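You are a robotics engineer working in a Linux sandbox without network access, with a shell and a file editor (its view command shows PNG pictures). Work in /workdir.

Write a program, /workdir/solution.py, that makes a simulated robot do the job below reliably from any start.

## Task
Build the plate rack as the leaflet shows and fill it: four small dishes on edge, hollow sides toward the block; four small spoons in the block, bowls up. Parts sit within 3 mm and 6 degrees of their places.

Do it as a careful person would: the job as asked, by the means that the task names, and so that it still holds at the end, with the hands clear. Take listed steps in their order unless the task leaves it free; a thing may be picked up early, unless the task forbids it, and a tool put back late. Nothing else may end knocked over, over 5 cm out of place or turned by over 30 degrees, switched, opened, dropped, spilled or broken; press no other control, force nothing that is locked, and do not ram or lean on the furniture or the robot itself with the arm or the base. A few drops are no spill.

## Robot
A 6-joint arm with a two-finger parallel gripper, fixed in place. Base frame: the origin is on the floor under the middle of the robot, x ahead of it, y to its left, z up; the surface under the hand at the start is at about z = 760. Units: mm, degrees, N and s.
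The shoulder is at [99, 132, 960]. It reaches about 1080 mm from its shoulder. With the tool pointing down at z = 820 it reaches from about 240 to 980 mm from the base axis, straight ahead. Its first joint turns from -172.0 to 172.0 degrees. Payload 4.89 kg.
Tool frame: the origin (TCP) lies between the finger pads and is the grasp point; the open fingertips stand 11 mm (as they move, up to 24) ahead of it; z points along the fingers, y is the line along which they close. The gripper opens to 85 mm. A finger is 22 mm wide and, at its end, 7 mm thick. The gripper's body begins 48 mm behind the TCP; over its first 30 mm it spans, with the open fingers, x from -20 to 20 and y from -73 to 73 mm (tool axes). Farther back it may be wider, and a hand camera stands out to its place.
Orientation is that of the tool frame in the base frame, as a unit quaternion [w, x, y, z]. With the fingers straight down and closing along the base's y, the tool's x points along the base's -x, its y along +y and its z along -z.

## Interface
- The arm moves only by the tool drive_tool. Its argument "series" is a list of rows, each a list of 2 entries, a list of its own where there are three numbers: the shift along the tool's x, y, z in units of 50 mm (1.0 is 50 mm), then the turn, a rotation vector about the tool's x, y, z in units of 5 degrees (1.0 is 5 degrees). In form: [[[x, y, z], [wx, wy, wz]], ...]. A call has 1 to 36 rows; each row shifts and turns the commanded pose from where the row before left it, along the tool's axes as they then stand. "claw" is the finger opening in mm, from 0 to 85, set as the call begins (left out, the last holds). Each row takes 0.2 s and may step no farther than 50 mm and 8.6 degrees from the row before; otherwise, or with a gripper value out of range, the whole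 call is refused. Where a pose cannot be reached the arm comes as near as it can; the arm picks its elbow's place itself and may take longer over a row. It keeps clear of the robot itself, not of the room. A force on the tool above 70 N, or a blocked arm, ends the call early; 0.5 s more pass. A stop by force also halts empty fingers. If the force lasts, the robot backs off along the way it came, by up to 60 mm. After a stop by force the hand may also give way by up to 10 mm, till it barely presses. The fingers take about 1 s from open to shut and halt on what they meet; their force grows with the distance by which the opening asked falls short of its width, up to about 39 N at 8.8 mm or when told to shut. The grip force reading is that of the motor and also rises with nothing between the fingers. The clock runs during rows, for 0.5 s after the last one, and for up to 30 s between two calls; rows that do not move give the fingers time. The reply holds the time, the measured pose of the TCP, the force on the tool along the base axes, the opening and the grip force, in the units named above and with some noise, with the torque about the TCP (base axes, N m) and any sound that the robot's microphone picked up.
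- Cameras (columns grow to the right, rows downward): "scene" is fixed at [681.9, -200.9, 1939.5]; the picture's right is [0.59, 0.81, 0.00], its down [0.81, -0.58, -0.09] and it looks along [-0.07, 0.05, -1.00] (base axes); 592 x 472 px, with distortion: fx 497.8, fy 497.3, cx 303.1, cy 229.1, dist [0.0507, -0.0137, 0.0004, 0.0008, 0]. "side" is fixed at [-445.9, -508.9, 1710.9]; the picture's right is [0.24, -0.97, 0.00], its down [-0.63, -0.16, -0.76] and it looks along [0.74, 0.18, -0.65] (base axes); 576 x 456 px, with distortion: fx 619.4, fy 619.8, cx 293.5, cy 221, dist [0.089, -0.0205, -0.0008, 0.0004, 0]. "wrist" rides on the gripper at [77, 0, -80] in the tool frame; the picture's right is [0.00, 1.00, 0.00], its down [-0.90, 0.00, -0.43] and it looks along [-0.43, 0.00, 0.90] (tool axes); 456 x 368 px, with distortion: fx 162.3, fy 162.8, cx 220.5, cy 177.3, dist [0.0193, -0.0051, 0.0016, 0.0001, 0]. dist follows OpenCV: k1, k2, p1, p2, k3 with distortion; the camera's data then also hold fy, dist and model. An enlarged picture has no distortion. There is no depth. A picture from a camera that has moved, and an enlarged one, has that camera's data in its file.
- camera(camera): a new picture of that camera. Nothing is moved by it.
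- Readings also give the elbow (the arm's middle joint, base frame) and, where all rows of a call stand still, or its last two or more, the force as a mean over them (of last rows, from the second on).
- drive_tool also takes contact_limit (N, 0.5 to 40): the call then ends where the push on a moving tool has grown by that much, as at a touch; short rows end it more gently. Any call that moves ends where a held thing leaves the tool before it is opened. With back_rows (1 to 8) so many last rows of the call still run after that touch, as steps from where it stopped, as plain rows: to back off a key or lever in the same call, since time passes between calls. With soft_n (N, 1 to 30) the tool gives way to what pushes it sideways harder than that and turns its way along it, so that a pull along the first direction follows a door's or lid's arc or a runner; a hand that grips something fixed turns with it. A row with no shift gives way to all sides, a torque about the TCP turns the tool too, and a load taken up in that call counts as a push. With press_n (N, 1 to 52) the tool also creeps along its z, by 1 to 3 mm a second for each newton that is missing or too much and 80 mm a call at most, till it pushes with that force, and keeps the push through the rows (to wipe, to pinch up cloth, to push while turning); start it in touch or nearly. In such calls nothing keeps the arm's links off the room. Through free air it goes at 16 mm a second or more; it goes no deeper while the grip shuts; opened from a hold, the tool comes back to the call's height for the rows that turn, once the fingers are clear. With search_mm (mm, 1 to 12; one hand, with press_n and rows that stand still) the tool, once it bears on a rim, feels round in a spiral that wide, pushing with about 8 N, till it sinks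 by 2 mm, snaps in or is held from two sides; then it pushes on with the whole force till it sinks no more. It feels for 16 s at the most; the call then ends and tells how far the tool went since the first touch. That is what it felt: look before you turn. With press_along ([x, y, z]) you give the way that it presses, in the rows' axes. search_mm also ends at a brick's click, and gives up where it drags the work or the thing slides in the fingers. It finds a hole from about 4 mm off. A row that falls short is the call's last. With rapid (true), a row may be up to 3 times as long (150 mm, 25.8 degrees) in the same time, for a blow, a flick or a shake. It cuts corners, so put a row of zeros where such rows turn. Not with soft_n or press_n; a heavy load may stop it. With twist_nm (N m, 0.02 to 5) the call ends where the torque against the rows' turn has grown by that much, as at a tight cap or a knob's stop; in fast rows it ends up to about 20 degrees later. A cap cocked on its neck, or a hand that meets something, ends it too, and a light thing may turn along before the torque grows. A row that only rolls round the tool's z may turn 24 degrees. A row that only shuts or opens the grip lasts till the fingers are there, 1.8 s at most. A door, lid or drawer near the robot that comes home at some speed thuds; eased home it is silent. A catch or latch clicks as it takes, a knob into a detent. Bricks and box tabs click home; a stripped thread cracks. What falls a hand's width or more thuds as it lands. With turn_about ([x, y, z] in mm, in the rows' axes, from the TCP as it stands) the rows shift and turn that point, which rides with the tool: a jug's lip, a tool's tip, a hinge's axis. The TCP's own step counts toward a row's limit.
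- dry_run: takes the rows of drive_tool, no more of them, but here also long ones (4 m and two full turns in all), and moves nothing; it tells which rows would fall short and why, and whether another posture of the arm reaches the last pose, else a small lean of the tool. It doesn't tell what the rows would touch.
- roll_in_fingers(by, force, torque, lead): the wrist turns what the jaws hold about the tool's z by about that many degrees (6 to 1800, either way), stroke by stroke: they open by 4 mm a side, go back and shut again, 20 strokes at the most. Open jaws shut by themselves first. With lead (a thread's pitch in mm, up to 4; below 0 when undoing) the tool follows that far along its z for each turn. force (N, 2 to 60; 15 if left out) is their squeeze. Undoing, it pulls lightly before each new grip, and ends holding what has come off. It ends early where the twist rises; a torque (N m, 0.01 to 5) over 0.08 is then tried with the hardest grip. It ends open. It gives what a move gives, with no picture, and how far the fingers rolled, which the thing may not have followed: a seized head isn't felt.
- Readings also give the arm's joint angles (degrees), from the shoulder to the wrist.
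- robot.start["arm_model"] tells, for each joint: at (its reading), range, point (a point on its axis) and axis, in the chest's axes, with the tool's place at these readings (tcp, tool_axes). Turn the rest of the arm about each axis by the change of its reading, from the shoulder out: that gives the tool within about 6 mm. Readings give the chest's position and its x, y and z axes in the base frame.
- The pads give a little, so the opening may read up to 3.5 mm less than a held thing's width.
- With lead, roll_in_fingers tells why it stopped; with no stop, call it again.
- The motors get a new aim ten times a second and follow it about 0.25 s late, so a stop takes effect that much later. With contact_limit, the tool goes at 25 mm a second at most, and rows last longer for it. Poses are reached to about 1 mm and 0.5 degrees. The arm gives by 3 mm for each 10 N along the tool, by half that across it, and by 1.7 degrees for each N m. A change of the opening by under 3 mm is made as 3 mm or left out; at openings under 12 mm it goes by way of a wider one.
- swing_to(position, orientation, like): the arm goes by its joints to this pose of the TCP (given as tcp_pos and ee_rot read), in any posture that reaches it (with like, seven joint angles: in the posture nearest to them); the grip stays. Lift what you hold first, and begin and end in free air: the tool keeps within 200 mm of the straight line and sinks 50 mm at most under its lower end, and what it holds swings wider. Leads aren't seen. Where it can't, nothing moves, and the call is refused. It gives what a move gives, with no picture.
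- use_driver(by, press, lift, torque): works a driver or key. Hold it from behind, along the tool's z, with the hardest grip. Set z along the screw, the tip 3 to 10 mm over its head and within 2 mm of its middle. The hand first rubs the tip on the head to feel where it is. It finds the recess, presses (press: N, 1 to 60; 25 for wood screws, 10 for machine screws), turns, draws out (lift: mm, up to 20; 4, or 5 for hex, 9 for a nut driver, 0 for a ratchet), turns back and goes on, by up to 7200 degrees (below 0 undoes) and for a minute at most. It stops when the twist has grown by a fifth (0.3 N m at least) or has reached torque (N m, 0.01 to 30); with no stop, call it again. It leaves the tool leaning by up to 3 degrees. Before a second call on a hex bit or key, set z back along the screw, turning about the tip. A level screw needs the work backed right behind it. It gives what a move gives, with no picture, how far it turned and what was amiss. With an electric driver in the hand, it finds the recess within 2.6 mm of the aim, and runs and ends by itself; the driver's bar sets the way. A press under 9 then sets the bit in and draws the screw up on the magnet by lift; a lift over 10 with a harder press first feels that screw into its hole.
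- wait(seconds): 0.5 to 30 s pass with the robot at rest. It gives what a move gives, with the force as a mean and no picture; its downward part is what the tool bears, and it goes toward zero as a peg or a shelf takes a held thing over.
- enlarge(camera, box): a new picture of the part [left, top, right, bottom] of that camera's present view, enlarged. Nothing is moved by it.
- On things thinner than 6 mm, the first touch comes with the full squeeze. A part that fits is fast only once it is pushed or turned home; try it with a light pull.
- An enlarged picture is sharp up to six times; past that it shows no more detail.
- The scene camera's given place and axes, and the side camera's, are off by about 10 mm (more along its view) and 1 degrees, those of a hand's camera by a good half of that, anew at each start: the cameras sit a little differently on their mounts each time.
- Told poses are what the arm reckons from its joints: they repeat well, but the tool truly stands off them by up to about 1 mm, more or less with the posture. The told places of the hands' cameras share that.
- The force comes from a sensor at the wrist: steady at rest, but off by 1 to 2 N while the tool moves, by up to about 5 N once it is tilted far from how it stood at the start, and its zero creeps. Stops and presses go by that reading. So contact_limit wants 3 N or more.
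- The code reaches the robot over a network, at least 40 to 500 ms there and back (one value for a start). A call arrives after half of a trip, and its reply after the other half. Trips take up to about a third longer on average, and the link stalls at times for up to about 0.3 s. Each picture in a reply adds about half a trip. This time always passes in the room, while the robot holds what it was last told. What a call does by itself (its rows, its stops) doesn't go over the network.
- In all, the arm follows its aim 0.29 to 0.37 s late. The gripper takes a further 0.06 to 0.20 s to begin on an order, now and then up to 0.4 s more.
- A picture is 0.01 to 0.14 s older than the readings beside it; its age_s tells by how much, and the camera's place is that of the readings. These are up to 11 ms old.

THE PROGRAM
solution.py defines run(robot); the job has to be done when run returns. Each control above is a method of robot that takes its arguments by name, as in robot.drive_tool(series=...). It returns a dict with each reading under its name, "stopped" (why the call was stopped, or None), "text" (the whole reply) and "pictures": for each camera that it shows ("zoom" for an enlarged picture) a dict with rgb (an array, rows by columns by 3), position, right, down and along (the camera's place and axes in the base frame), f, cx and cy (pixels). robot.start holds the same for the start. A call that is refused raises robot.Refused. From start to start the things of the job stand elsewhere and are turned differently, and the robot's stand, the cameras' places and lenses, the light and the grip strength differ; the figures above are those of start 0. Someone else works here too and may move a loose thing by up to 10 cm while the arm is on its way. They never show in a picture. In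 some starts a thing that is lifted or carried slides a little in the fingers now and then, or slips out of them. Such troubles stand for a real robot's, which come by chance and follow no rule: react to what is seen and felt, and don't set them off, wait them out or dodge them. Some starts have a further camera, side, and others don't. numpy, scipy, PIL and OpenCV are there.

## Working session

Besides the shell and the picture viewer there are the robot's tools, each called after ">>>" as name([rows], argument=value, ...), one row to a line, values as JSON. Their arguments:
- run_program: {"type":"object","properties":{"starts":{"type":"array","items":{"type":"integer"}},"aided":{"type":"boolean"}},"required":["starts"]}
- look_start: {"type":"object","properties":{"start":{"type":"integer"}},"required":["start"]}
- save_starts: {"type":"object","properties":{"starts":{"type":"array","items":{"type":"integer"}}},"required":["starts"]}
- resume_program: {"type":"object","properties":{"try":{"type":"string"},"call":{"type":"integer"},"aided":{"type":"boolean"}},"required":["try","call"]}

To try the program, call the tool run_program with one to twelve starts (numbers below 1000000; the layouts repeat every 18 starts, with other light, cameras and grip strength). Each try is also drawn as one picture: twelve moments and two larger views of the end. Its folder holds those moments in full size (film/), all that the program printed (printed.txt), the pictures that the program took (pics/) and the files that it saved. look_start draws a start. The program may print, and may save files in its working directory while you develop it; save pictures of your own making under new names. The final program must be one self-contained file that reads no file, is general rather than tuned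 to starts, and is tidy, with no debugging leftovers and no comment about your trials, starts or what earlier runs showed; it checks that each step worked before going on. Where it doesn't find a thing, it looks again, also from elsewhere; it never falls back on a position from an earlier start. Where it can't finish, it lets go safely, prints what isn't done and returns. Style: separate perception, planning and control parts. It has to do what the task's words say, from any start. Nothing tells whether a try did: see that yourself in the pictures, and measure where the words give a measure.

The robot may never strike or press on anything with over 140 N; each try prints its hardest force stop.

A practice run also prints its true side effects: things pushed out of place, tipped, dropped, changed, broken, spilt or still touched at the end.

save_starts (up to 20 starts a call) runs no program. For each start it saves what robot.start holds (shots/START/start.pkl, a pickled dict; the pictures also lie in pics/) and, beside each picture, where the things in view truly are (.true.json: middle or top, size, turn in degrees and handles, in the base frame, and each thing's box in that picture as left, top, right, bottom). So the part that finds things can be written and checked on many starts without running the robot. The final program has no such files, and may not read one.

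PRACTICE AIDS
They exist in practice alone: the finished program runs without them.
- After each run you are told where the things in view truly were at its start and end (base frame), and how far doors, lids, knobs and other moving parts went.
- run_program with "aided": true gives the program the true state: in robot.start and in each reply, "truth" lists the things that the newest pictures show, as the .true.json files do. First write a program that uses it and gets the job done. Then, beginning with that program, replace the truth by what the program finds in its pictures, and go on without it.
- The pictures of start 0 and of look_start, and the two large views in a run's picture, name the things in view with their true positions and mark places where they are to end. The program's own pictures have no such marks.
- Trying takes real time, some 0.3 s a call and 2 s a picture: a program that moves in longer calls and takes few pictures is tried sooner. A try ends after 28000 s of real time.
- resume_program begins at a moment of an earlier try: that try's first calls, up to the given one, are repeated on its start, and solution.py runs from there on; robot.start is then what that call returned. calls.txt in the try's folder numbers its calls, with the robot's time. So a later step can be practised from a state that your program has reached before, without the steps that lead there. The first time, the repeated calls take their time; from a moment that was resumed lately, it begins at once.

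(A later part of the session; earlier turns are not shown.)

```bash
cd /workdir; cat src/20_perception.py src/22_search.py
```

```text
# ----------------------------------------------------------------------------------------
# Perception: cameras, and outlines fitted to the edges in their pictures
# ----------------------------------------------------------------------------------------


def sample(image, pixels):
    pixels = pixels.astype(np.float32)
    return cv2.remap(image, pixels[..., 0], pixels[..., 1], cv2.INTER_LINEAR, borderMode=cv2.BORDER_CONSTANT)


def gradients(rgb):
    """The slopes of brightness and colour along a picture's columns and rows."""
    light = np.sqrt(cv2.GaussianBlur(rgb.astype(np.float32), (0, 0), 0.8) + 4)
    mix = (2 * light - light.mean(2, keepdims=True)) / np.float32(np.sqrt(3))
    return [cv2.Sobel(mix, cv2.CV_32F, dx, 1 - dx, ksize=3) / 8 for dx in (1, 0)]


class View:
    """A picture with its camera's pose; one from the hand also knows the tool's pose and opening."""

    def __init__(self, picture, eye, tool=None, opening=None):
        self.rgb = np.ascontiguousarray(np.asarray(picture['rgb'])[..., :3])
        self.eye, self.tool, self.opening = eye, tool, opening
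        self.size = np.array(self.rgb.shape[1::-1])
        self.focal = np.array([picture['f'], picture.get('fy', picture['f'])])
        self.centre = np.array([picture['cx'], picture['cy']])
        self.lens = np.asarray(picture.get('dist', np.zeros(5)), float)

    @cached_property
    def slopes(self):
        return gradients(self.rgb)

    def project(self, points):
        local = apply(inverse(self.eye), points)
        flat = local[..., :2] / np.maximum(local[..., 2:], 1.0)
        if self.lens.any():
            k1, k2, p1, p2, k3 = self.lens
            x, y = flat[..., 0], flat[..., 1]
            square = np.minimum(x * x + y * y, 4.0)
            gain = 1 + square * (k1 + square * (k2 + square * k3))
            flat = np.stack([x * gain + 2 * p1 * x * y + p2 * (square + 2 * x * x),
                             y * gain + 2 * p2 * x * y + p1 * (square + 2 * y * y)], -1)
        return self.centre + self.focal * flat

    def on_plane(self, pixels, plane):
        """Where the pixels' rays meet the x-y plane of a pose."""
        flat = (np.atleast_2d(pixels) - self.centre) / self.focal
        if self.lens.any():
            flat = cv2.undistortPoints(flat[:, None], np.eye(3), self.lens)[:, 0]
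        rays = np.c_[flat, np.ones(len(flat))] @ self.eye[:3, :3].T
        lengths = (plane[:3, 3] - self.eye[:3, 3]) @ plane[:3, 2] / (rays @ plane[:3, 2])
        return self.eye[:3, 3] + rays * lengths[:, None]

    def shows(self, points):
        """Which points are in the picture and not behind the fingers."""
        pixels = self.project(points)
        shown = (pixels > 2).all(-1) & (pixels < self.size - 3).all(-1)
        shown &= unit(points - self.eye[:3, 3]) @ self.eye[:3, 2] > 0.3
        if self.opening is None:
            return shown
        local, eye = (apply(inverse(self.tool), p) for p in (points, self.eye[:3, 3]))
        for x in (13, 6, 0, -6, -12):
            share = (x - eye[0]) / np.minimum(local[..., 0] - eye[0], -1e-6)
            crossing = eye + share[..., None] * (local - eye)
            back = fingertip(self.opening) - crossing[..., 2]
            aside = np.abs(crossing[..., 1]) - self.opening / 2
            thickness = np.interp(back, [6, 8, 36, 42, 50], [9.5, 16, 18, 40, 70])
            shown &= ~((share < 1) & (back > -2) & (aside < thickness) & ((aside > -1.5) | (back > 36)))
        return shown


def edge_strength(slopes, normals, floor=0.15):
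    """From 0 to 1, how clearly the slopes run across an edge and not along it."""
    slope_x, slope_y = slopes
    x, y = normals[..., :1], normals[..., 1:]
    across = np.linalg.norm(slope_x * x + slope_y * y, axis=-1)
    along = np.linalg.norm(slope_y * x - slope_x * y, axis=-1)
    excess = np.maximum(across - along, 0)
    return 0.9 * excess ** 2 / (excess ** 2 + floor ** 2) + 0.1 * np.minimum(excess, 1)


def nearby_edges(view, rows, reach, keep=5):
    """For the shown rows of a placed outline: which they are, the way across them, and the
    offsets and strengths of the best edges along that way."""
    points, tangents, radii = rows[:, :3], rows[:, 3:6], rows[:, 6:]
    across = np.cross(tangents, unit(points - view.eye[:3, 3]))
    sines = np.linalg.norm(across, axis=1)
    across /= sines[:, None] + 1e-9
    shown = (sines > 0.12) & view.shows(points + across * radii) & view.shows(points - across * radii)
    points, tangents, radii, across = points[shown], tangents[shown], radii[shown], across[shown]
    if not shown.any():
        return shown, across, np.zeros((0, keep)), np.zeros((0, keep))
    pixels = view.project(points)
    along = unit(view.project(points + 0.1 * tangents) - pixels)[:, None]
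    normals = along[..., ::-1] * [1, -1]
    scales = ((view.project(points + 0.1 * across) - pixels) * normals[:, 0]).sum(1, keepdims=True) / 0.1
    step = min(0.7 / np.median(np.abs(scales)), reach / 3)
    offsets = np.arange(-np.ceil(reach / step) - 1, np.ceil(reach / step) + 2) * step

    def slopes(aside):
        spots = pixels[:, None] + (scales * (offsets + aside))[..., None] * normals
        return np.array([sum(sample(slope, spots + k * along) for k in (-2, 0, 2)) / 3 for slope in view.slopes])

    if radii.any():
        left, right = slopes(radii), slopes(-radii)
        profile = np.sqrt(edge_strength(left, normals) * edge_strength(right, normals))
        profile = np.minimum(profile, edge_strength((left - right) / 2, normals))
    else:
        profile = edge_strength(slopes(0), normals)
    before, here, after = profile[:, :-2], profile[:, 1:-1], profile[:, 2:]
    peaks = np.where((here > before) & (here >= after), here, 0)
    best = np.argsort(-peaks * (1 - 0.2 * np.abs(offsets[1:-1]) / reach), axis=1)[:, :keep]
    before, here, after, peaks = (np.take_along_axis(a, best, 1) for a in (before, here, after, peaks))
    between = np.clip(0.5 * (before - after) / np.minimum(before - 2 * here + after, -1e-9), -0.5, 0.5)
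    return shown, across, offsets[1:-1][best] + step * between, peaks


class Fit(NamedTuple):
    """A pose, how well the shown outline lies on edges there (0 to 1), and how much of it was shown."""
    pose: np.ndarray
    quality: float
    shown: int


def fit(views, outline, guess, spread, reaches=(8, 3, 1.5), tolerance=0.5, about=None):
    """Moves an outline onto the pictures' edges.

    The spread tells how far the guess may be off, as three shifts and three turns in the axes
    of the pose 'about' (the guess itself if there is none).
    """
    about = guess if about is None else about
    own, lengthwise = inverse(about) @ guess, np.abs(outline[:, 3]) > 0.7
    outline = moved_outline(own, outline)
    basis = np.diag(np.asarray(spread, float))[np.asarray(spread) > 0]
    state, identity, chance = np.zeros(len(basis)), np.eye(len(basis)), np.random.default_rng(0)
    for reach in reaches:
        rows = moved_outline(about @ nudge(state @ basis), outline)
        motions = np.stack([apply(about @ nudge((state + 1e-3 * e) @ basis), outline[:, :3]) - rows[:, :3]
                            for e in identity], -1) / 1e-3
        found = [nearby_edges(view, rows, reach) for view in views]
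        slopes = np.concatenate([np.einsum('ni,nik->nk', across, motions[shown]) for shown, across, _, _ in found])
        offsets = np.concatenate([edges[2] for edges in found]) + (slopes @ state)[:, None]
        weights = np.concatenate([edges[3] for edges in found])
        if len(slopes) < 8 or weights.sum() < 1:
            return Fit(guess, 0.0, len(slopes))

        def support(states, width):
            return weights * np.exp(-0.5 * (((states @ slopes.T)[:, :, None] - offsets) / width) ** 2)

        def merit(states, width):
            return support(states, width).max(2).sum(1) - (states ** 2).sum(1)

        width, states = max(tolerance, reach / 10), state[None]
        if reach != reaches[-1]:
            picks = chance.choice(offsets.size, (500, len(basis)), p=(weights / weights.sum()).ravel())
            a, b = slopes[picks // offsets.shape[1]], offsets.ravel()[picks][..., None]
            drawn = np.linalg.solve(a.transpose(0, 2, 1) @ a + identity * width ** 2, a.transpose(0, 2, 1) @ b)
            states = np.r_[states, drawn[..., 0]]
            states = states[np.argsort(-merit(states, 2 * width))[:24]]
        for soft in width * np.array([2, 1.5, 1, 1, 1, 1]):
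            backing = support(states, soft)
            weight, offset = backing.max(2), offsets[np.arange(len(offsets)), backing.argmax(2)]
            normal = (slopes.T * weight[:, None]) @ slopes + 2 * soft ** 2 * identity
            states = np.linalg.solve(normal, ((weight * offset) @ slopes)[..., None])[..., 0]
        state = states[np.argmax(merit(states, width))]
    backing = support(state[None], width).max(2)[0]
    lengthwise = np.concatenate([lengthwise[edges[0]] for edges in found])
    shares = [backing[group].mean() for group in (lengthwise, ~lengthwise) if group.sum() >= 4]
    return Fit(about @ nudge(state @ basis) @ own, len(shares) / np.sum(1 / np.maximum(shares, 1e-6)), len(slopes))


class Survey:
    """Pictures laid onto level planes round a spot, where outlines are sought at any place and turn."""

    CELL = 2.5

    def __init__(self, views, centre, radius):
        self.views, self.spectra = views, {}
        self.count = fft.next_fast_len(int(2 * radius / self.CELL))
        self.corner = np.asarray(centre[:2], float) - self.count * self.CELL / 2

    def spectrum(self, height):
        """The transform of the edges on one plane, as complex numbers with twice their direction."""
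        if height not in self.spectra:
            few = self.count // 6
            steps = ((np.arange(few) + 0.5) * self.count / few - 0.5) * self.CELL
            x, y = np.meshgrid(self.corner[0] + steps, self.corner[1] + steps)
            points = np.dstack([x, y, np.full_like(x, height)])
            total, cover = np.zeros((self.count, self.count), np.complex64), 0.15
            for view in self.views:
                squareness = unit(view.eye[:3, 3] - points)[..., 2]
                pixels, weight = (cv2.resize(a.astype(np.float32), total.shape)
                                  for a in (view.project(points), view.shows(points) * squareness ** 3))
                slope_x, slope_y = gradients(sample(view.rgb, pixels))
                field = (slope_x + 1j * slope_y) ** 2 @ np.ones(3, np.float32)
                total += weight * field / (np.abs(field) + 0.03)
                cover += weight
            self.spectra[height] = fft.fft2(total / cover)
        return self.spectra[height]

    def candidates(self, outline, rest, turns, count):
        """The likeliest poses of an outline that lies as 'rest' tells, turned about the vertical, with their scores.

        Edges that run on beyond the outline's ends count against it.
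        """
        rows = moved_outline(rest, outline)
        rows = rows[np.abs(rows[:, 5]) < 0.95]
        heights = np.round(rest[2, 3] / 4) * 4 + np.round((rows[:, 2] - rest[2, 3]) / 12) * 12
        length, best, best_turn = np.ptp(rows[:, 0]) + 8, -np.inf, 0
        for degrees in turns:
            product = 0
            for height in np.unique(heights):
                template = np.zeros((self.count, self.count), np.complex64)
                for offset, weight in ((0, 1), (length, -0.25), (-length, -0.25)):
                    layer = moved_outline(turn(UP, degrees) @ shift(offset, 0, 0), rows[heights == height])
                    cells = np.round(layer[:, :2] / self.CELL).astype(int) % self.count
                    np.add.at(template, (cells[:, 1], cells[:, 0]), weight * (layer[:, 4] - 1j * layer[:, 3]) ** 2)
                product = product + self.spectrum(height) * fft.fft2(template).conj()
            score = fft.ifft2(product).real / (rows[:, 3:5] ** 2).sum()
            best, best_turn = np.maximum(best, score), np.where(score > best, degrees, best_turn)
        peaks = np.argwhere(best == ndimage.maximum_filter(best, 9))
        peaks = peaks[np.argsort(-best[tuple(peaks.T)])[:count]]
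        return [(best[row, column], shift(*self.corner + self.CELL * np.array([column, row]), 0)
                 @ turn(UP, best_turn[row, column]) @ rest) for row, column in peaks]


class Lie(NamedTuple):
    """A way to lie on the table: the poses above it, the turns to try, how loosely such a pose holds,
    and the least quality of a true fit."""
    poses: list
    turns: range
    spread: tuple
    least: float


def toppled(bar, tips):
    """The pose of a divider whose top bar and leg tips are at these heights."""
    return shift(0, 0, bar) @ turn(EX, np.degrees(np.arccos((bar - tips) / LEG)))


LAID_OUT = {
    BASE: Lie([shift(0, 0, BASE_HEIGHT)], range(0, 180, 3), (4, 4, 0, 0, 0, 2), 0.45),
    LEAFLET: Lie([np.eye(4)], range(0, 360, 3), (5, 5, 0, 0, 0, 2), 0.45),
    BLOCK: Lie([shift(0, 0, 64)], range(0, 180, 5), (4, 4, 4, 4, 4, 3), 0.52),
    DISH: Lie([shift(0, 0, 25)], range(1), (8, 8, 4, 6, 6, 0), 0.48),
    SPOON: Lie([shift(0, 0, 19)], range(0, 360, 5), (4, 3, 3, 0, 2, 3), 0.55),
    DIVIDER: Lie([shift(0, 0, 134)], range(0, 180, 5), (4, 4, 3, 3, 1, 2), 0.35)}
FALLEN = {
    DIVIDER: Lie([toppled(*heights) for heights in ((4, 4), (16, 16), (28, 28), (28, 4), (4, 28), (52, 14), (76, 14),
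                                                    (100, 14), (124, 14))], range(0, 360, 6), (5, 8, 5, 6, 3, 6), 0.42),
    SPOON: Lie([shift(0, 0, 3), shift(0, 0, 11)] + [shift(0, 0, 15) @ turn(EY, degrees) for degrees in (-12, 12)],
               range(0, 360, 5), (4, 3, 5, 0, 5, 3), 0.52)}


class Thing:
    """A thing of some kind in a pose; if it was found in pictures, how it lies and how good the fit was."""

    def __init__(self, kind, where, lie=None, quality=0.0):
        self.kind, self.pose, self.lie, self.quality = kind, where, lie, quality

    @property
    def points(self):
        return apply(self.pose, self.kind.outline[:, :3])

    def overlaps(self, other):
        """Tells whether the two share so much of their edges or of their room that only one can be real."""
        if other.kind is self.kind and np.mean(cdist(self.points, other.points).min(1) < 8) > 0.35:
            return True
        return np.mean(distances(balls(self.points, 0), other.kind.bulk(other.pose)) < -5) > 0.05


def find(survey, kind, lie, table, count):
    """The things of a kind that lie in that way in a survey, the surest first.

    Pictures that show an outline edge on are left out: there it fits any long edge.
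    """
    guesses = [entry for rest in lie.poses
               for entry in survey.candidates(kind.outline, shift(0, 0, table) @ rest, lie.turns, count)]
    things = []
    for _, guess in sorted(guesses, key=lambda entry: -entry[0])[:count + 3 * len(lie.poses)]:
        points = apply(guess, kind.outline[:, :3])
        views = [view for view in survey.views if view.shows(points).mean() > 0.3
                 and abs(unit(apply(inverse(guess), view.eye[:3, 3]) - kind.middle) @ kind.normal) > 0.11]
        if len(views) >= 2:
            result = fit(views, kind.outline, guess, lie.spread, (2 * lie.spread[0] + 2, 5, 3), 1.2)
            things.append(Thing(kind, result.pose, lie, result.quality / (1 + 0.3 * len(points) / max(result.shown, 1))))
    return sorted((thing for thing in things if thing.quality > lie.least), key=lambda thing: -thing.quality)


def fit_rack(views, base, built):
    """The base near the pose that it had."""
    outline = rack_outline(built, apply(inverse(base), np.mean([view.eye[:3, 3] for view in views], axis=0)))
    return fit(views, outline, base, (3, 3, 0, 0, 0, 1))


def held_outline(kind, eye):
    """What shows of a thing in the fingers, from an eye given in its axes."""
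    return dish_profile(eye) if kind is DISH else HELD_SPOON if kind is SPOON else kind.outline


def fit_held(view, kind, where, play):
    """The pose of a thing in the fingers; if it is not near where it sat, it is sought further off."""
    pads = apply(inverse(where) @ view.tool, [[0, 0, fingertip(0) - 6]])
    about, play = where @ shift(kind.outline[cdist(pads, kind.outline[:, :3]).argmin(), :3]), np.array(play)

    def attempt(slip, spread, reaches):
        guess = about @ nudge(slip) @ inverse(about) @ where
        return fit([view], held_outline(kind, apply(inverse(guess), view.eye[:3, 3])), guess, spread, reaches, about=about)

    best = attempt(np.zeros(6), play, (8, 3, 1.5))
    if best.quality < 0.42:
        slips = [np.eye(6)[axis] * degrees for axis in (3, 4, 5) if play[axis] > 1.5 for degrees in range(-48, 49, 12)]
        wide = max((attempt(slip, play * np.where(play > 0.6, 3, 1), (20, 8, 3, 1.5)) for slip in slips),
                   key=lambda result: result.quality * np.sqrt(min(result.shown / max(best.shown, 1), 1)))
        best = wide if wide.quality > best.quality + 0.1 else best
    return best


def stands(views, place, bench):
    """How well the views show a part in its place on the rack, where it may lean a little."""
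    where, kind = bench.base @ bench.built[place], place.kind
    rows = above(bench.base[2, 3] + (RIM if kind is DISH else place.sunk), where, kind.outline)
    foot = pose(bench.base[:3, :3], [*where[:2, 3], bench.base[2, 3] + place.sunk])
    return fit(views, rows, where, (3 if kind is DISH else 1.5, 1.5, 1.5, 2.5, 2.5, 2), (12, 5, 2), 0.7, about=foot).quality


class Sighting(NamedTuple):
    """The bare base in a picture: its pose, the holes that show, and their middles in that picture."""
    view: View
    pose: np.ndarray
    holes: np.ndarray
    pixels: np.ndarray


def sight_base(view, spot):
    """Seeks the pattern of the base's holes among the dark dots on the level plane round a spot."""
    reach = 330
    origin = spot - [reach, reach, 0]
    cells = np.dstack([*np.meshgrid(*[np.arange(2 * reach)] * 2), np.zeros((2 * reach, 2 * reach))])
    flat = sample(view.rgb, view.project(origin + cells))
    ground = cv2.medianBlur(flat, 21).astype(np.float32) + 1
    wood = (ground[..., 0] > 1.5 * ground[..., 2]).astype(np.float32)
    dark = wood * np.maximum(1 - flat[..., 0] / ground[..., 0], 0)
    dots = cv2.GaussianBlur(dark, (0, 0), 2) - cv2.GaussianBlur(dark, (0, 0), 4)
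    peaks = (dots == ndimage.maximum_filter(dots, 13)) & (dots > 0.03)
    spots = cells[peaks] @ [1, 1j, 0]
    first, second = np.nonzero(np.abs(np.abs(spots - spots[:, None]) / (2 * HOLE_Y) - 1) < 0.06)
    if not 0 < len(first) < 30000:
        return None
    factors = (spots[second] - spots[first]) / (2j * HOLE_Y)
    origins = (spots[first] + spots[second]) / 2 - factors * DIVIDER_ROW[2]

    def read(image, points):
        places = origins[:, None] + factors[:, None] * (points @ [1, 1j, 0])
        return ndimage.map_coordinates(image, [places.imag, places.real], order=1), places

    hits, places = read(np.exp(-(ndimage.distance_transform_edt(~peaks) / 5) ** 2), HOLES)
    wooden = read(wood, corners([-125, -80, -35, 40, 90, 135], [-20, 20], [0]))[0].mean(1)
    best = np.argmax(hits.mean(1) + 0.4 * wooden)
    seen = hits[best] > 0.4
    if seen.sum() < 9 or wooden[best] < 0.6:
        return None
    middles = np.array([dot_middle(dark, [place.real, place.imag]) for place in places[best, seen]])
    where = frame(origin + [origins[best].real, origins[best].imag, 0], UP, [factors[best].real, factors[best].imag, 0])
    return Sighting(view, where, HOLES[seen], view.project(origin + np.c_[middles, np.zeros(len(middles))]))


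def dot_middle(dark, middle):
    offsets = np.dstack(np.meshgrid(*[np.linspace(-8, 8, 33)] * 2))
    for radius in (8, 6, 5, 5):
        patch = sample(dark, middle + offsets) * (np.linalg.norm(offsets, axis=2) < radius)
        weight = np.clip(patch / (patch.max() + 1e-9), 0.25, 0.65) - 0.25
        middle = middle + np.einsum('ij,ijk->k', weight, offsets) / (weight.sum() + 1e-9)
    return middle


def calibrate(sightings, base):
    """The camera's mount and the base's pose that explain the holes in several views, and the error left."""
    def poses(state):
        return HAND_CAMERA @ nudge(state[:6]), base @ nudge([*state[6:9], 0, 0, state[9]])

    def errors(state):
        mount, where = poses(state)
        parts = [state[:6] / [30, 30, 30, 5, 5, 5], state[8:9] / 3]
        for view, _, holes, pixels in sightings:
            view.eye = view.tool @ mount
            distance = np.linalg.norm(view.eye[:3, 3] - apply(where, holes.mean(0)))
            parts.append(((view.project(apply(where, holes)) - pixels) * distance / view.focal).ravel())
        return np.concatenate(parts)

    state = least_squares(errors, least_squares(errors, np.zeros(10)).x, loss='soft_l1', f_scale=0.3).x
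    return *poses(state), np.percentile(np.abs(errors(state)), 90)
```

```bash
cd /workdir; cat src/30_planning.py
```

```text
# ----------------------------------------------------------------------------------------
# Planning: the arm's postures, what is in its way, routes and grasps
# ----------------------------------------------------------------------------------------


class Posture(NamedTuple):
    angles: np.ndarray      # the first joint, the wrist's pitch and roll, and the last joint
    limbs: np.ndarray       # balls that cover the arm
    spare: float            # the angle that is left to the nearest limit


class Kinematics:
    """The arm with its elbow up, from the model that the robot gives of itself."""

    def __init__(self, start):
        model = start['arm_model']
        chest = pose(np.array(start['chest axes']).T, start['chest position'])
        self.foot, shoulder, _, elbow, forearm, link, wrist = apply(chest, model['point'])
        left = chest[:3, :3] @ model['axis'][1]
        self.shoulder_side, self.elbow_side, self.wrist_side = np.array([shoulder, elbow, wrist]) @ left - self.foot @ left
        self.upper_arm = np.linalg.norm(np.cross(elbow - shoulder, left))
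        self.forearm = np.linalg.norm(np.cross(forearm - elbow, left))
        pointing = chest[:3, :3] @ model['axis'][6]
        self.link = np.linalg.norm(np.cross(wrist - link, pointing))
        self.hand = (apply(chest, model['tcp']) - link) @ pointing
        self.low, self.high = np.delete(np.array(model['range']), 2, 0).T
        self.stand = [Solid(shift(self.foot - 50 * UP), (72, 72, 120), True),
                      Solid(shift(self.foot - [110, 0, 260]), (210, 130, 100))]

    @staticmethod
    def attitude(angles):
        swing, pitch, roll, spin = angles
        return turn(UP, swing) @ turn(EY, -pitch) @ turn(EX, roll) @ TOOL_DOWN @ turn(UP, spin)

    def posture(self, tool):
        """The arm's posture at a pose of the tool, or None if that is out of its range."""
        x, z = tool[:3, 0], tool[:3, 2]
        wrist = tool[:3, 3] - self.hand * z - self.foot
        reach = np.hypot(wrist[0], wrist[1])
        if reach < self.wrist_side + 40:
            return None
        swing = bearing(wrist) - np.degrees(np.arcsin(self.wrist_side / reach))
        ahead, left = heading(swing), heading(swing + 90)
        roll = np.degrees(np.arcsin(np.clip(z @ left, -1, 1)))
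        if abs(roll) > 80:
            return None
        link = unit(np.cross(z, left))
        pitch = bearing([link @ ahead, link[2]])
        spin = bearing([-link @ x, np.cross(link, z) @ x])
        joint = wrist - self.link * link
        span = np.hypot(joint @ ahead, joint[2])
        bend = (span ** 2 - self.upper_arm ** 2 - self.forearm ** 2) / (2 * self.upper_arm * self.forearm)
        if abs(bend) >= 1:
            return None
        bend = np.arccos(bend)
        lean = np.arctan2(joint @ ahead, joint[2]) - np.arctan2(np.sin(bend), self.upper_arm / self.forearm + np.cos(bend))
        joints = np.array([swing, np.degrees(lean), np.degrees(bend), np.degrees(lean + bend) + pitch, 90 + roll, spin])
        spare = min(*joints - self.low, *self.high - joints, joints[2] - 11, 75 - abs(roll))
        if spare < -3:
            return None
        elbow = self.upper_arm * (np.sin(lean) * ahead + np.cos(lean) * UP)
        end = joint - (self.wrist_side - self.elbow_side) * left
        limbs = np.r_[beads(self.shoulder_side * left, elbow + self.shoulder_side * left, 9, 55),
                      beads(elbow + self.elbow_side * left, end, 11, 43),
                      beads(end - 22 * left, joint, 5, 44),
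                      beads(joint - 22 * link, wrist, 4, 44)]
        return Posture(np.array([swing, pitch, roll, spin]), moved_balls(shift(self.foot), limbs), spare)


def gap_between(first, second):
    apart_by = np.linalg.norm(first[:, None, :3] - second[None, :, :3], axis=2)
    return (apart_by - first[:, None, 3] - second[None, :, 3]).min()


class Planner:
    """Judges poses and finds routes among the solids that it is given, for the arm and its load."""

    def __init__(self, kinematics, solids, load=None):
        self.kinematics, self.solids, self.load = kinematics, solids, load

    def clearance(self, tool, extras=None):
        """The least gap that the arm leaves, with further balls that ride with the tool.

        A joint's limit counts like a thing in the way.  The load's gap counts twice, so that it is carried low.
        """
        posture = self.kinematics.posture(tool)
        if posture is None:
            return -np.inf
        limbs = posture.limbs
        hand = moved_balls(tool, PALM if extras is None else np.r_[PALM, extras])
        gaps = [distances(np.r_[limbs[9:], hand], self.solids).min(),
                distances(np.r_[limbs[16:], hand], self.kinematics.stand).min(),
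                gap_between(limbs[:20], hand[3:]),
                gap_between(limbs[:9], np.r_[limbs[24:], hand[:3]]) + 10,
                8 * (posture.spare - 4)]
        if self.load:
            carried = moved_balls(tool @ self.load.pose, self.load.kind.balls)
            gaps += [2 * distances(carried, self.solids + self.kinematics.stand).min(), gap_between(limbs[:20], carried)]
        return min(gaps)

    def lifted(self, tool, height):
        """The pose raised to the height, and drawn in toward the robot as far as its reach demands."""
        raised = shift(0, 0, max(height - tool[2, 3], 0)) @ tool
        for back in range(0, 300, 15) if height > tool[2, 3] else []:
            choice = shift(-back * level(tool[:3, 3] - self.kinematics.foot)) @ raised
            posture = self.kinematics.posture(choice)
            if posture and posture.spare > 7:
                return choice
        return raised

    def path(self, start, goal, height, bulge):
        """Poses that rise to the height, cross while the wrist turns, and sink, with eased corners."""
        ends = [self.kinematics.posture(tool) for tool in (start, goal)]
        a, b = start[:3, 3], goal[:3, 3]
        spin = apart(start, goal)[1] if None in ends else np.abs(ends[1].angles - ends[0].angles)[1:].sum()
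        over_a, over_b = (self.lifted(tool, height)[:3, 3] for tool in (start, goal))
        middle = (over_a + over_b) / 2 + bulge * level(a + b)
        keys = np.c_[[a, over_a, middle, over_b, b], [0, 0, 0.5, 1, 1]]
        steps = np.diff(keys, axis=0)
        times = np.r_[0, np.cumsum(np.maximum(np.linalg.norm(steps[:, :3], axis=1) / 38, steps[:, 3] * spin / 6))]
        marks = np.linspace(0, times[-1], int(np.ceil(times[-1])) + 1)
        keys = np.array([np.interp(marks, times + 1e-9 * np.arange(5), column) for column in keys.T]).T
        keys = ndimage.convolve1d(np.r_[keys, keys[-1:]], [0.25, 0.5, 0.25], axis=0, mode='nearest')
        poses = []
        for *place, share in keys:
            attitude = blend(start, goal, share) if None in ends else \
                self.kinematics.attitude((1 - share) * ends[0].angles + share * ends[1].angles)
            poses.append(pose(attitude[:3, :3], place))
        return poses

    def routes(self, start, goal, extras):
        """Free routes between two poses, the short and roomy ones first."""
        limits = [max(self.clearance(tool, extras), -60) for tool in (start, goal)]
        if limits[1] < -2:
            return
        top = max(start[2, 3], goal[2, 3])
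        shapes = [(-np.inf, 0)] + [(top + rise, bulge) for bulge in (0, -90, 90) for rise in (0, 20, 45, 80, 130, 200, 300)]
        tight = []
        for shape in shapes:
            poses = self.path(start, goal, *shape)
            checked = poses + [blend(a, b, 0.5) for a, b in zip([start] + poses, poses)]
            wanted = np.full(len(checked), 30.0)
            for end, limit in zip((start, goal), limits):
                aside = [np.hypot(*(tool - end)[:2, 3]) + 2 * apart(end, tool)[1] for tool in checked]
                wanted = np.minimum(wanted, limit + np.array(aside) / 4 - 2)
            gaps = np.array([self.clearance(tool, extras) for tool in checked])
            if np.all(gaps >= wanted):
                yield poses
            elif np.all(gaps >= np.minimum(wanted, 10)):
                tight.append((np.min(gaps - wanted), poses))
        for _, poses in sorted(tight, key=lambda entry: -entry[0]):
            yield poses

    def viewpoints(self, mount, target, distance, extras):
        """Pairs of poses that see the target from two sides, the nearest and most upright first."""
        slants = [(0, 0)] + [(degrees, way) for degrees in (20, 40) for way in range(0, 360, 45)]
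        wishes = sorted(itertools.product((0, 180, 45, -45, 90, -90, 135, -135), slants),
                        key=lambda wish: min(abs(wish[0]), 190 - abs(wish[0])) + 3 * wish[1][0])
        for further, (spin, (degrees, way)) in itertools.product((0, 80, 170), wishes):
            middle = turn(heading(way), degrees) @ frame([0, 0, 0], -UP, -level(target)) @ turn(UP, spin)
            pair = [view_pose(mount, target, distance + further, middle @ turn(EX, side)) for side in (14, -14)]
            if all(self.clearance(tool, extras) > 22 for tool in pair):
                yield pair

    def circuit(self, mount, target, distance, extras):
        """Poses that see the target from all round, with the hand turned in different ways."""
        for index, spin in enumerate((-80, 0, 0, 80, 150)):
            upright = frame([0, 0, 0], -UP, -level(target)) @ turn(UP, spin)
            for tilt, aside in itertools.product((25, 12), (0, 40, -40, 80, -80, 120, -120)):
                attitude = turn(heading(bearing(target) + 144 * index + aside), tilt) @ upright
                tool = view_pose(mount, target, distance, attitude)
                if self.clearance(tool, extras) > 22:
                    yield tool
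                    break


def view_pose(mount, target, distance, attitude):
    """The tool's pose that shows the target clear of the fingers, along the attitude's z."""
    axes = (attitude @ turn(EY, 6))[:3, :3]
    return pose(axes, target - distance * attitude[:3, 2] - axes @ mount[:3, 3])


class Bench:
    """What is known of the table: the base with the parts on it, the leaflet, and the loose things."""

    def __init__(self):
        self.table, self.base, self.leaflet = TABLE, None, None
        self.built, self.loose, self.fixtures, self.row = {}, [], [], [-350, 350]
        self.phantoms, self.failed_grasps = [], []

    def free_places(self, kind):
        return [place for step in STEPS for place in step if place.kind is kind and place not in self.built]

    def doubts(self, thing):
        """How often a near look showed no such thing there."""
        return sum(other.kind is thing.kind and apart(other.pose, thing.pose)[0] < 20 for other in self.phantoms)

    def lacks(self, kind):
        return sum(thing.kind is kind and not self.doubts(thing) for thing in self.loose) < len(self.free_places(kind))

    def admit(self, things):
        """Takes up those of the things, which are of one kind, that are likeliest to be real and meant for the rack."""
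        others = [Thing(BASE, self.base), Thing(LEAFLET, self.leaflet)]
        others += [Thing(place.kind, self.base @ where) for place, where in self.built.items()]
        for thing in sorted(things, key=lambda thing: thing.lie.least - thing.quality + 0.2 * self.doubts(thing)):
            aside, behind, _ = apply(inverse(self.leaflet), thing.points.mean(0))
            wanted = sum(other.kind is thing.kind for other in self.loose) <= len(self.free_places(thing.kind))
            if wanted and behind < 250 and not any(thing.overlaps(other) for other in others + self.loose):
                self.loose.append(thing)
                self.row.append(aside)

    def things(self, without=None):
        """The solids of all that stands up from the table."""
        if self.leaflet is None:
            return [Solid(shift(0, 0, self.table), (3000, 3000, LEAFLET_HEIGHT + 10))]
        solids = BASE.bulk(self.base) + LEAFLET.bulk(self.leaflet) + self.outskirts()
        for place, where in self.built.items():
            solids += place.kind.bulk(self.base @ where)
        return solids + [solid for thing in self.loose if thing is not without for solid in thing.kind.bulk(thing.pose)]

    def outskirts(self):
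        """The table behind the leaflet and beyond the ends of the row of parts counts as cluttered."""
        return [Solid(self.leaflet @ shift(x, y, 0), (500, 500, LEAFLET_HEIGHT))
                for x, y in ((min(self.row) - 650, 470), (max(self.row) + 615, 470), (0, 790))]

    def solids(self, without=None):
        boards = Solid(shift(0, 0, self.table + BOARD - 100), (3000, 3000, 100))
        return [boards] + self.fixtures + self.things(without)


class Grasp(NamedTuple):
    """The tool's pose on a thing, the thing's pose in the tool once it is lifted, and what speaks against it."""
    tool: np.ndarray
    held: np.ndarray
    opening: float
    cost: float
    slack: float = 3    # how far short of that pose the hand may be stopped


def firm_grasp(tool, *details):
    return Grasp(tool, inverse(tool), *details)


def divider_grasps(where):
    """On the top bar, leaning so that the camera sees the legs from the side; one that lies is pinched from above."""
    def on_bar(spot, lean, pitch, way, depth):
        return shift(spot) @ turn(EX, lean) @ frame([0, 0, 0], -UP, way) @ turn(EY, pitch) @ shift(0, 0, depth - fingertip(0))

    for side, way in itertools.product((1, -1), (EX, -EX)):
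        for pitch in (0, 20, -20):
            yield firm_grasp(on_bar([0, 0, 0], 20 * side, pitch, way, 18), 20, abs(pitch) / 3)
        for lean in (35, 45, 60):
            yield firm_grasp(on_bar([0, 0, 0], lean * side, 0, way, 10), 16, lean / 5)
        for x, z, lean in itertools.product((0, 28, -28), (0, -CROSSBAR), range(50, 131, 10)):
            tool = on_bar([x, 0, z], lean * side, 0, way, 8)
            slant = angle_between((where @ tool)[:3, 2], -UP)
            if slant < 35:
                yield firm_grasp(tool, 16, 14 + slant / 2 + abs(x) / 7 - z / 20, 6.3)


def divider_rests():
    """Flat on the base with the top bar jutting out over an edge, where a finger can get under it."""
    edges = [([x, 75 * side, WIRE], side * EY) for x in (70, 35, 0, -35, -70) for side in (1, -1)]
    edges += [([150 * side, 0, WIRE], side * EX) for side in (1, -1)]
    return [frame(edge + jut * outward, outward, np.cross(outward, UP)) for edge, outward in edges for jut in (22, 33)]


def block_grasps(where):
    for pitch, offset, way in itertools.product((0, 20, -20), (0, 25, -25), (EX, -EX)):
        tool = frame([offset, 0, -4], -UP, way) @ turn(EY, pitch)
        yield firm_grasp(tool, 58, abs(pitch) / 4 + abs(offset) / 4)


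def dish_grasps(where, tilt=48, opening=16):
    """Leaning outward, one finger low under the brim and one over it; the brim then turns flat to the pads."""
    sin, cos = np.sin(np.radians(tilt)), np.cos(np.radians(tilt))
    middle = ((RIM + BRIM) * cos + 1.5 * sin) / 2
    depth = (DISH_HEIGHT - 1 - (middle + opening / 2 + 7) * sin) / cos
    for direction, side in itertools.product(range(0, 360, 12), (1, -1)):
        outward = heading(direction)
        along, across = -(sin * outward + cos * UP), cos * outward - sin * UP
        tool = frame(middle * across + (depth - fingertip(opening)) * along, along, side * np.cross(across, along))
        held = frame([0, -side, fingertip(2) + BRIM + 0.5], -side * EY, -UP)
        yield Grasp(tool, held, opening, -20 * (where[2, :3] @ outward))


def spoon_grasps(where, opening=19):
    """Leaning over the bowl, on the edges of the handle; on a flat top the fingers' corners will do."""
    for tilt in (50, 55, 45, 60):
        along = rotation(EY * tilt) @ -UP
        tool = frame([-19, 0, 1] - fingertip(opening) * along, along, UP)
        for twin in SPOON.twins:
            if (where @ twin)[2, 2] > 0:
                yield firm_grasp(twin @ tool, opening, abs(tilt - 50) / 2, (FINGER_WIDTH / 2 * along[0] + 0.5) / along[2])


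class Handling(NamedTuple):
    """How a kind of part is taken and set down."""
    grasps: Callable
    width: float        # the opening at which the fingers hold it
    play: tuple         # how far it may sit off in the fingers: shifts and turns in its own axes
    hover: float        # the height above its place at which it is clear of the rack
    way_in: tuple       # steps from there to just over its seat: along the base, and up
    push: float         # the force with which it may be pushed in
    search: float       # how far round the hand may feel for its seat
    short: float        # how far above its place the hand has to stop
    slack: float        # how much higher still it may be let go
    release: float      # the opening that lets it go
    nip: float = 0      # the opening to which the fingers shut until it has begun to rise
    lift: float = 35    # how far it is raised before it is carried
    rests: tuple = ()   # poses on the base in which it can be laid down to be taken anew


HANDLING = {
    DIVIDER: Handling(divider_grasps, 2 * WIRE, play=(2, 0.4, 1, 2, 1, 0.2), hover=30, way_in=((0, HOLE_DEPTH + 4),),
                      push=8, search=2.5, short=-3, slack=7, release=14, rests=divider_rests()),
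    BLOCK: Handling(block_grasps, BLOCK_WIDTH, play=(2, 0.3, 1, 0.3, 2, 0.2), hover=30, way_in=((0, DOWEL_HEIGHT + 4),),
                    push=8, search=2.5, short=-3, slack=4.5, release=60),
    DISH: Handling(dish_grasps, 2.2, play=(0, 0, 0.3, 0.5, 0.5, 2),
                   hover=135, way_in=((-6.7, 128), (-6.7, 108.5), (3.8, 108), (3.3, 14), (0, 12)),
                   push=8, search=0, short=-4, slack=16, release=12.5, nip=7.5, lift=115),
    SPOON: Handling(spoon_grasps, HANDLE_WIDTH - 0.5, play=(2, 0.3, 0.3, 0.5, 2, 0.5), hover=70, way_in=((0, SLOT_DEPTH + 4),),
                    push=4, search=0, short=4, slack=6, release=19)}


class Plan(NamedTuple):
    """A grasp, and the pose on the base to which it brings the thing: its place, or else a rest."""
    merit: float
    grasp: Grasp
    goal: np.ndarray
    direct: bool


class GraspPlanner:
    """Finds the ways to take one loose thing."""

    def __init__(self, kinematics, bench, thing):
        self.kinematics, self.bench, self.thing, self.kind = kinematics, bench, thing, thing.kind
        self.planner, self.others = Planner(kinematics, bench.solids(thing)), bench.things(thing)

    def room_to_take(self, where, grasp):
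        tool, clearance = where @ grasp.tool, self.planner.clearance
        shallow = tool @ shift(0, 0, -grasp.slack)
        if apply(shallow, finger_corners(grasp.opening))[:, 2].min() < min(self.bench.table + BOARD, self.kind.lowest(where)) - 1:
            return -np.inf
        return min(clearance(tool) + 8, clearance(tool @ shift(0, 0, -40)), clearance(shift(0, 0, 130) @ tool),
                   2 * distances(moved_balls(shallow, fingers(grasp.opening)), self.others).min() + 16)

    def room_to_set(self, tool, grasp):
        clearance = self.planner.clearance
        return min(clearance(shift(0, 0, 20) @ tool, fingers(grasp.opening)) + 10, clearance(tool) + 8,
                   clearance(tool @ shift(0, 0, -30)) + 25, clearance(shift(0, 0, 130) @ tool))

    def between(self, where, goals, direct):
        """The plans that bring the thing from a pose to one of the goals, the best first."""
        plans = []
        for grasp in HANDLING[self.kind].grasps(where) if goals else []:
            taking, room = where @ grasp.tool, self.room_to_take(where, grasp)
            failures = sum(np.max(apart(taking, tool) / np.array([25, 8])) < 1 for tool in self.bench.failed_grasps)
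            for goal in [goal @ twin for goal in goals for twin in self.kind.twins] if room > 4 else []:
                setting = self.bench.base @ goal @ inverse(grasp.held)
                least = min(room, self.room_to_set(setting, grasp), 28)
                if least > 4:
                    first, last = (self.kinematics.posture(tool).angles[1:] for tool in (taking, setting))
                    effort = np.abs(last - first).sum() / 50 + (abs(first[2]) + abs(last[2])) / 100
                    plans.append(Plan(least - effort - grasp.cost - 12 * failures, grasp, goal, direct))
        return sorted(plans, key=lambda plan: -plan.merit)

    def gap(self, goal, solids):
        return distances(moved_balls(self.bench.base @ goal, self.kind.balls), solids).min()

    def plans(self, place):
        """The plans for a place; a thing that no good grasp takes there goes to a rest from which one does."""
        loose = [solid for thing in self.bench.loose if thing is not self.thing for solid in thing.kind.bulk(thing.pose)]
        goals = [place.pose] if self.gap(place.pose, loose) > 0 else []
        plans = self.between(self.thing.pose, goals, True)
        if plans and plans[0].merit > -8:
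            return plans
        onward = [(plan.merit, rest) for rest in HANDLING[self.kind].rests if self.gap(shift(0, 0, 5) @ rest, self.others) > 3
                  for plan in self.between(self.bench.base @ rest, goals, True)[:1]]
        rests = [rest for _, rest in sorted(onward, key=lambda entry: -entry[0])[:4]]
        return sorted(plans + self.between(self.thing.pose, rests, False), key=lambda plan: -plan.merit)
```

```bash
cd /workdir; cat src/40_control.py src/50_scout.py
```

```text
# ----------------------------------------------------------------------------------------
# Control: the arm and its camera
# ----------------------------------------------------------------------------------------


class Mishap(Exception):
    """A step did not go as it should."""


class Arm:
    """Moves the tool and keeps track of the pose that it was last told to take."""

    def __init__(self, robot):
        self.robot, self.reading = robot, robot.start
        self.aim = self.tool

    @property
    def tool(self):
        w, x, y, z = self.reading['ee_rot']
        return pose(Rotation.from_quat([x, y, z, w]).as_matrix(), self.reading['tcp_pos'])

    @property
    def opening(self):
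        return self.reading['width']

    def rows(self, poses):
        steps = [inverse(a) @ b for a, b in zip([self.aim] + poses, poses)]
        return [[(step[:3, 3] / 50).tolist(), (rotation_vector(step) / 5).tolist()] for step in steps]

    def can_follow(self, poses):
        every = len(poses) // 36 + 1
        return 'would fall short' not in self.robot.dry_run(series=self.rows(poses[::-every][::-1]))

    def follow(self, poses, **options):
        """Goes through the poses; tells whether nothing stopped the arm."""
        while poses:
            batch, poses = poses[:36], poses[36:]
            try:
                self.reading = self.robot.drive_tool(series=self.rows(batch), **options)
            except self.robot.Refused as refusal:
                raise Mishap(f'a move was refused: {refusal}') from refusal
            if self.reading['stopped']:
                self.aim = self.tool
                return False
            self.aim = batch[-1]
        return True

    def travel(self, poses, step=48, **options):
        """A long move through free air that has to arrive."""
        for _ in range(3):
            rows = []
            for goal in poses:
                rows += line(rows[-1] if rows else self.aim, goal, step, 8)
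            if not self.follow(rows + rows[-1:], **options):
                raise Mishap(f'the arm was stopped: {self.reading["stopped"]}')
            distance, angle = apart(self.tool, poses[-1])
            if distance < 4 and angle < 2:
                self.aim = blend(self.aim, self.tool, 0.4)
                return
            self.aim, poses = self.tool, poses[-1:]
        raise Mishap('the arm fell short')

    def move(self, goal, step=20, **options):
        return self.follow(line(self.aim, goal, step, step / 4), **options)

    def creep(self, goal, near=1.5, push=8):
        """Feels its way toward the goal; tells whether it came that near to it."""
        for force in (4, push):
            arrived = self.move(goal, 3, contact_limit=force)
            if arrived or apart(self.tool, goal)[0] < near:
                break
        self.rest()
        return apart(self.tool, goal)[0] < near + arrived

    def search(self, width, push):
        """Pushes down and feels round in a spiral until the load sinks."""
        self.follow([self.aim] * 2, press_n=push, search_mm=width, press_along=(-self.aim[2, :3]).tolist())
        self.aim = self.tool
        self.rest()

    def settle(self, goal, points, tolerance=0.5):
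        """Corrects the pose until these points of the tool are where the goal has them."""
        for _ in range(5):
            if np.linalg.norm(apply(goal, points) - apply(self.tool, points), axis=1).max() < tolerance:
                break
            self.aim = blend(self.aim, self.tool, 0.5)
            self.move(goal, 8)

    def grip(self, opening):
        self.follow([self.aim], claw=opening)
        self.rest()

    def rest(self):
        self.follow([self.aim])


def told_eye(picture):
    return frame(picture['position'], picture['along'], picture['right'])


class Camera:
    """The camera on the hand, and where on the hand it is believed to sit."""

    def __init__(self, arm):
        self.arm, self.mount, self.offsets = arm, HAND_CAMERA, []
        self.whole = arm.robot.start['pictures'].get('wrist') or arm.robot.camera(camera='wrist')['pictures']['wrist']

    def look(self, points=None):
        """A new picture, enlarged to the points if some are given."""
        tool = self.arm.tool
        whole = View(self.whole, tool @ self.mount)
        pixels = whole.project(points) if points is not None else np.array([[0, 0], whole.size])
        low = np.clip(pixels.min(0) - 3, 0, whole.size - 40)
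        high = np.clip(pixels.max(0) + 3, low + 40, whole.size)
        picture = self.arm.robot.enlarge(camera='wrist', box=[*map(float, low), *map(float, high)])['pictures']['zoom']
        exact = told_eye(picture) @ inverse(HAND_CAMERA)
        self.offsets.append(tool[:3, 3] - exact[:3, 3])
        exact = shift(np.mean(self.offsets[-12:], axis=0)) @ exact
        return View(picture, exact @ self.mount, exact, self.arm.opening)


class Pilot:
    """Takes the tool along free routes, with its load: a thing whose pose is given in the tool's axes."""

    def __init__(self, arm, bench):
        self.arm, self.bench, self.load = arm, bench, None
        self.kinematics = Kinematics(arm.robot.start)

    @property
    def planner(self):
        return Planner(self.kinematics, self.bench.solids(), self.load)

    def extras(self, opening=None):
        """The balls that cover the fingers, as they are and at another opening."""
        return np.concatenate([fingers(width) for width in (self.arm.opening, opening) if width is not None])

    def go(self, goal, opening=None):
        """Tells whether there was a route to the goal."""
        options = {'step': 20} if self.load else {} if opening is None else {'claw': opening}
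        for poses in itertools.islice(self.planner.routes(self.arm.aim, goal, self.extras(opening)), 4):
            if self.arm.can_follow(poses):
                self.arm.travel(poses, **options)
                return True
        return False

    def withdraw(self, goal):
        """Goes straight toward the goal for as long as the arm itself has room."""
        clearance = Planner(self.kinematics, self.bench.solids()).clearance
        self.arm.follow(list(itertools.takewhile(lambda tool: clearance(tool) > -25, line(self.arm.aim, goal, 9, 2))))

    def rise(self):
        self.withdraw(self.planner.lifted(self.arm.aim, min(self.bench.table + 300, self.arm.aim[2, 3] + 130)))


# ----------------------------------------------------------------------------------------
# The job: looking round
# ----------------------------------------------------------------------------------------


class Scout:
    """Takes the camera round the table and keeps the bench up to date."""

    def __init__(self, pilot):
        self.pilot, self.arm, self.bench, self.camera = pilot, pilot.arm, pilot.bench, Camera(pilot.arm)

    def begin(self):
        rise = max(self.bench.table + 400 - self.arm.aim[2, 3], 1)
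        self.arm.travel([shift(0, 0, rise) @ self.arm.aim], claw=85)
        self.seek_base()
        self.calibrate(470)
        self.survey()
        self.calibrate(230)

    def overlook(self, spot, half):
        """A picture from high above of the square round a spot, or None if the arm can't get there."""
        for lean in (0.15, 0.35, 0.55, 0.75):
            attitude = frame(spot, lean * level(spot) - UP, -level(spot))
            tool = view_pose(self.camera.mount, spot, 480 * np.hypot(1, lean), attitude)
            if self.pilot.planner.clearance(tool) > 22 and self.pilot.go(tool, 85):
                return self.camera.look(apply(frame(spot, UP, level(spot)), corners([-half, half], [-half, half], [0])))
        return None

    def seek_base(self):
        """Looks where the overhead camera suggests the base, then all round."""
        picture = self.arm.robot.camera(camera='scene')['pictures']['scene']
        view, top = View(picture, told_eye(picture)), shift(0, 0, self.bench.table + BASE_HEIGHT)
        hints = Survey([view], view.on_plane(view.centre, top)[0], 650).candidates(BASE.outline, top, range(0, 180, 3), 2)
        ring = [apply(top, radius * heading(degrees)) for radius in (550, 800) for degrees in range(-90, 91, 30)]
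        for spot in [hint[:3, 3] for _, hint in hints] + ring:
            view = self.overlook(spot, 240)
            sighting = view and sight_base(view, spot)
            if sighting:
                self.bench.base = sighting.pose
                return
        raise Mishap('the base was not found')

    def calibrate(self, distance):
        """Measures the camera's mount and the base's pose together, on the base's holes."""
        bench = self.bench
        for _ in range(4):
            sightings = []
            for tool in self.pilot.planner.circuit(self.camera.mount, bench.base[:3, 3], distance, self.pilot.extras()):
                if self.pilot.go(tool):
                    sighting = sight_base(self.camera.look(BASE.hull(bench.base, distance / 10)), bench.base[:3, 3])
                    if sighting:
                        bench.base = sighting.pose
                        sightings.append(sighting)
            if len(sightings) < 4:
                self.seek_base()
                continue
            mount, base, error = calibrate(sightings, bench.base)
            if error < distance / 300:
                self.camera.mount, bench.base, bench.table = mount, base, base[2, 3] - BASE_HEIGHT
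                return
        raise Mishap('the hand camera could not be measured')

    def sweep(self, further, count):
        """Pictures along an arc round the robot that runs so much further out than the base."""
        middle = self.bench.base[:3, 3]
        radius = np.hypot(*middle[:2]) + further
        angles = bearing(middle) + np.degrees(170 / radius) * np.arange(-count, count + 1)
        if bearing(self.arm.aim[:3, 3]) > bearing(middle):
            angles = angles[::-1]
        views = [self.overlook(radius * heading(degrees) + middle[2] * UP, 230) for degrees in angles]
        return [view for view in views if view]

    def survey(self, upset=None):
        """Finds the leaflet and the loose parts, of which one kind may have fallen; looks on while some are lacking."""
        bench, views = self.bench, self.sweep(0, 3)
        for further in (260, -130, 400):
            views += self.sweep(further, 3)
            if bench.leaflet is None:
                found = find(Survey(views, bench.base[:3, 3], 400), LEAFLET, LAID_OUT[LEAFLET], bench.table, 5)
                bench.leaflet = found[0].pose if found else None
            if bench.leaflet is not None:
                self.take_stock(Survey(views, bench.base[:3, 3], 720), upset)
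                if not any(map(bench.lacks, HANDLING)):
                    return
        if bench.leaflet is None:
            raise Mishap('the leaflet was not found')

    def take_stock(self, survey, upset):
        """Lists the loose things; the plainest kinds come first, and rule out others in their room."""
        bench = self.bench
        bench.loose = []
        for kind in filter(bench.free_places, (BLOCK, DISH, SPOON, DIVIDER)):
            found = find(survey, kind, LAID_OUT[kind], bench.table, 16)
            bench.admit(found)
            if kind in FALLEN and (kind is upset or bench.lacks(kind)):
                bench.loose = [thing for thing in bench.loose if thing.kind is not kind]
                bench.admit(found + find(survey, kind, FALLEN[kind], bench.table, 10))

    def find_base(self):
        """Measures the base anew, with whatever is on it."""
        bench = self.bench
        tops = [moved_outline(where, place.kind.outline) for place, where in bench.built.items() if place.kind is BLOCK]
        rack = Kind('rack', np.concatenate([BASE.outline] + tops), [])
        lie = LAID_OUT[BASE]._replace(turns=range(0, 360, 3), least=0.35)
        found = find(Survey(self.sweep(0, 1), bench.base[:3, 3], 400), rack, lie, bench.table, 5)
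        if not found:
            raise Mishap('the base was not found again')
        bench.base = min((found[0].pose @ twin for twin in BASE.twins), key=lambda where: apart(where, bench.base)[1])
        first, second = (fit_rack([view], bench.base, bench.built).pose for view in self.views_of(BASE.hull(bench.base, 10), 330))
        bench.base = blend(first, second, 0.5)

    def views_of(self, points, distance, opening=None):
        """Two near pictures of the points, from different sides."""
        target = points.mean(0)
        pairs = self.pilot.planner.viewpoints(self.camera.mount, target, distance, self.pilot.extras(opening))
        for pair in itertools.islice(pairs, 8):
            pair.sort(key=lambda tool: apart(tool, self.arm.aim)[0])
            views = [self.camera.look(points) for tool in pair if self.pilot.go(tool, opening)]
            if len(views) == 2:
                return views
        raise Mishap('no way was found to a near view')

    def inspect(self, thing):
        """Measures a loose thing from near by; tells whether it is there."""
        views = self.views_of(thing.kind.hull(thing.pose, 12), 220, 20)
        result = fit(views, thing.kind.outline, thing.pose, thing.lie.spread)
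        if result.quality < 0.75 * thing.lie.least:
            self.bench.loose.remove(thing)
            self.bench.phantoms.append(thing)
            return False
        thing.pose = result.pose
        return True

    def confirm(self, thing):
        """Checks from where the hand is that the thing has stayed in its place."""
        view = self.camera.look(thing.kind.hull(thing.pose, 8))
        if fit([view], thing.kind.outline, thing.pose, (1, 1, 1, 0.5, 0.5, 0.5), (4, 2), 0.7).quality < 0.3:
            raise Mishap(f'a {thing.kind.name} has moved')

    def follow_base(self, least=0.0):
        """Keeps up with the base, which slides easily; shifts below 'least' are put down to the view."""
        bench = self.bench
        result = fit_rack([self.camera.look(BASE.hull(bench.base, 10))], bench.base, bench.built)
        if result.quality < 0.48:
            raise Mishap('the base has moved')
        if np.abs(BASE.hull(result.pose) - BASE.hull(bench.base)).max() > least:
            bench.base = result.pose

    def sight_slots(self):
        """The base's pose as the block's slots show it from here."""
        base, seat = self.bench.base, self.bench.built[STEPS[1][0]]
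        view = self.camera.look(BLOCK.hull(base @ seat, 10))
        result = fit([view], moved_outline(seat, BLOCK.outline), base, (2, 2, 0, 0, 0, 1), about=base @ seat)
        if result.quality < 0.35:
            raise Mishap('the base has moved')
        return result.pose

    def view_load(self):
        load = self.pilot.load
        if load.kind is not SPOON:
            return self.camera.look(load.kind.hull(self.arm.tool @ load.pose, 25))
        view = self.camera.look(apply(self.arm.tool @ load.pose, corners([-85, 45], [-10, 10], [-8, 8])))
        view.opening = None
        return view

    def check_load(self):
        """Measures how the load sits in the fingers."""
        load, view = self.pilot.load, self.view_load()
        result = fit_held(view, load.kind, view.tool @ load.pose, HANDLING[load.kind].play)
        if result.quality < 0.3:
            raise Mishap(f'the {load.kind.name} is not seen in the fingers')
        load.pose = inverse(view.tool) @ result.pose

    def load_stays(self, place):
        """Tells whether the load, sunk into its place, still sits in the fingers as it did."""
        load, view = self.pilot.load, self.view_load()
        where = view.tool @ load.pose
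        rows = above(self.bench.base[2, 3] + place.sunk, where, held_outline(load.kind, apply(inverse(where), view.eye[:3, 3])))
        return fit([view], rows, where, (2, 1, 1, 2, 2, 1), (5, 2), 0.7).quality > 0.3

    def sees(self, place):
        """Tells whether the part that was just let go stands in its place; in doubt it looks from two more sides."""
        where = self.bench.base @ self.bench.built[place]
        points = place.kind.hull(where, 10)
        view = self.camera.look(points)
        if place.kind is SPOON:
            view.opening = None
        return stands([view], place, self.bench) > 0.35 or stands(self.views_of(points, 240), place, self.bench) > 0.3
```

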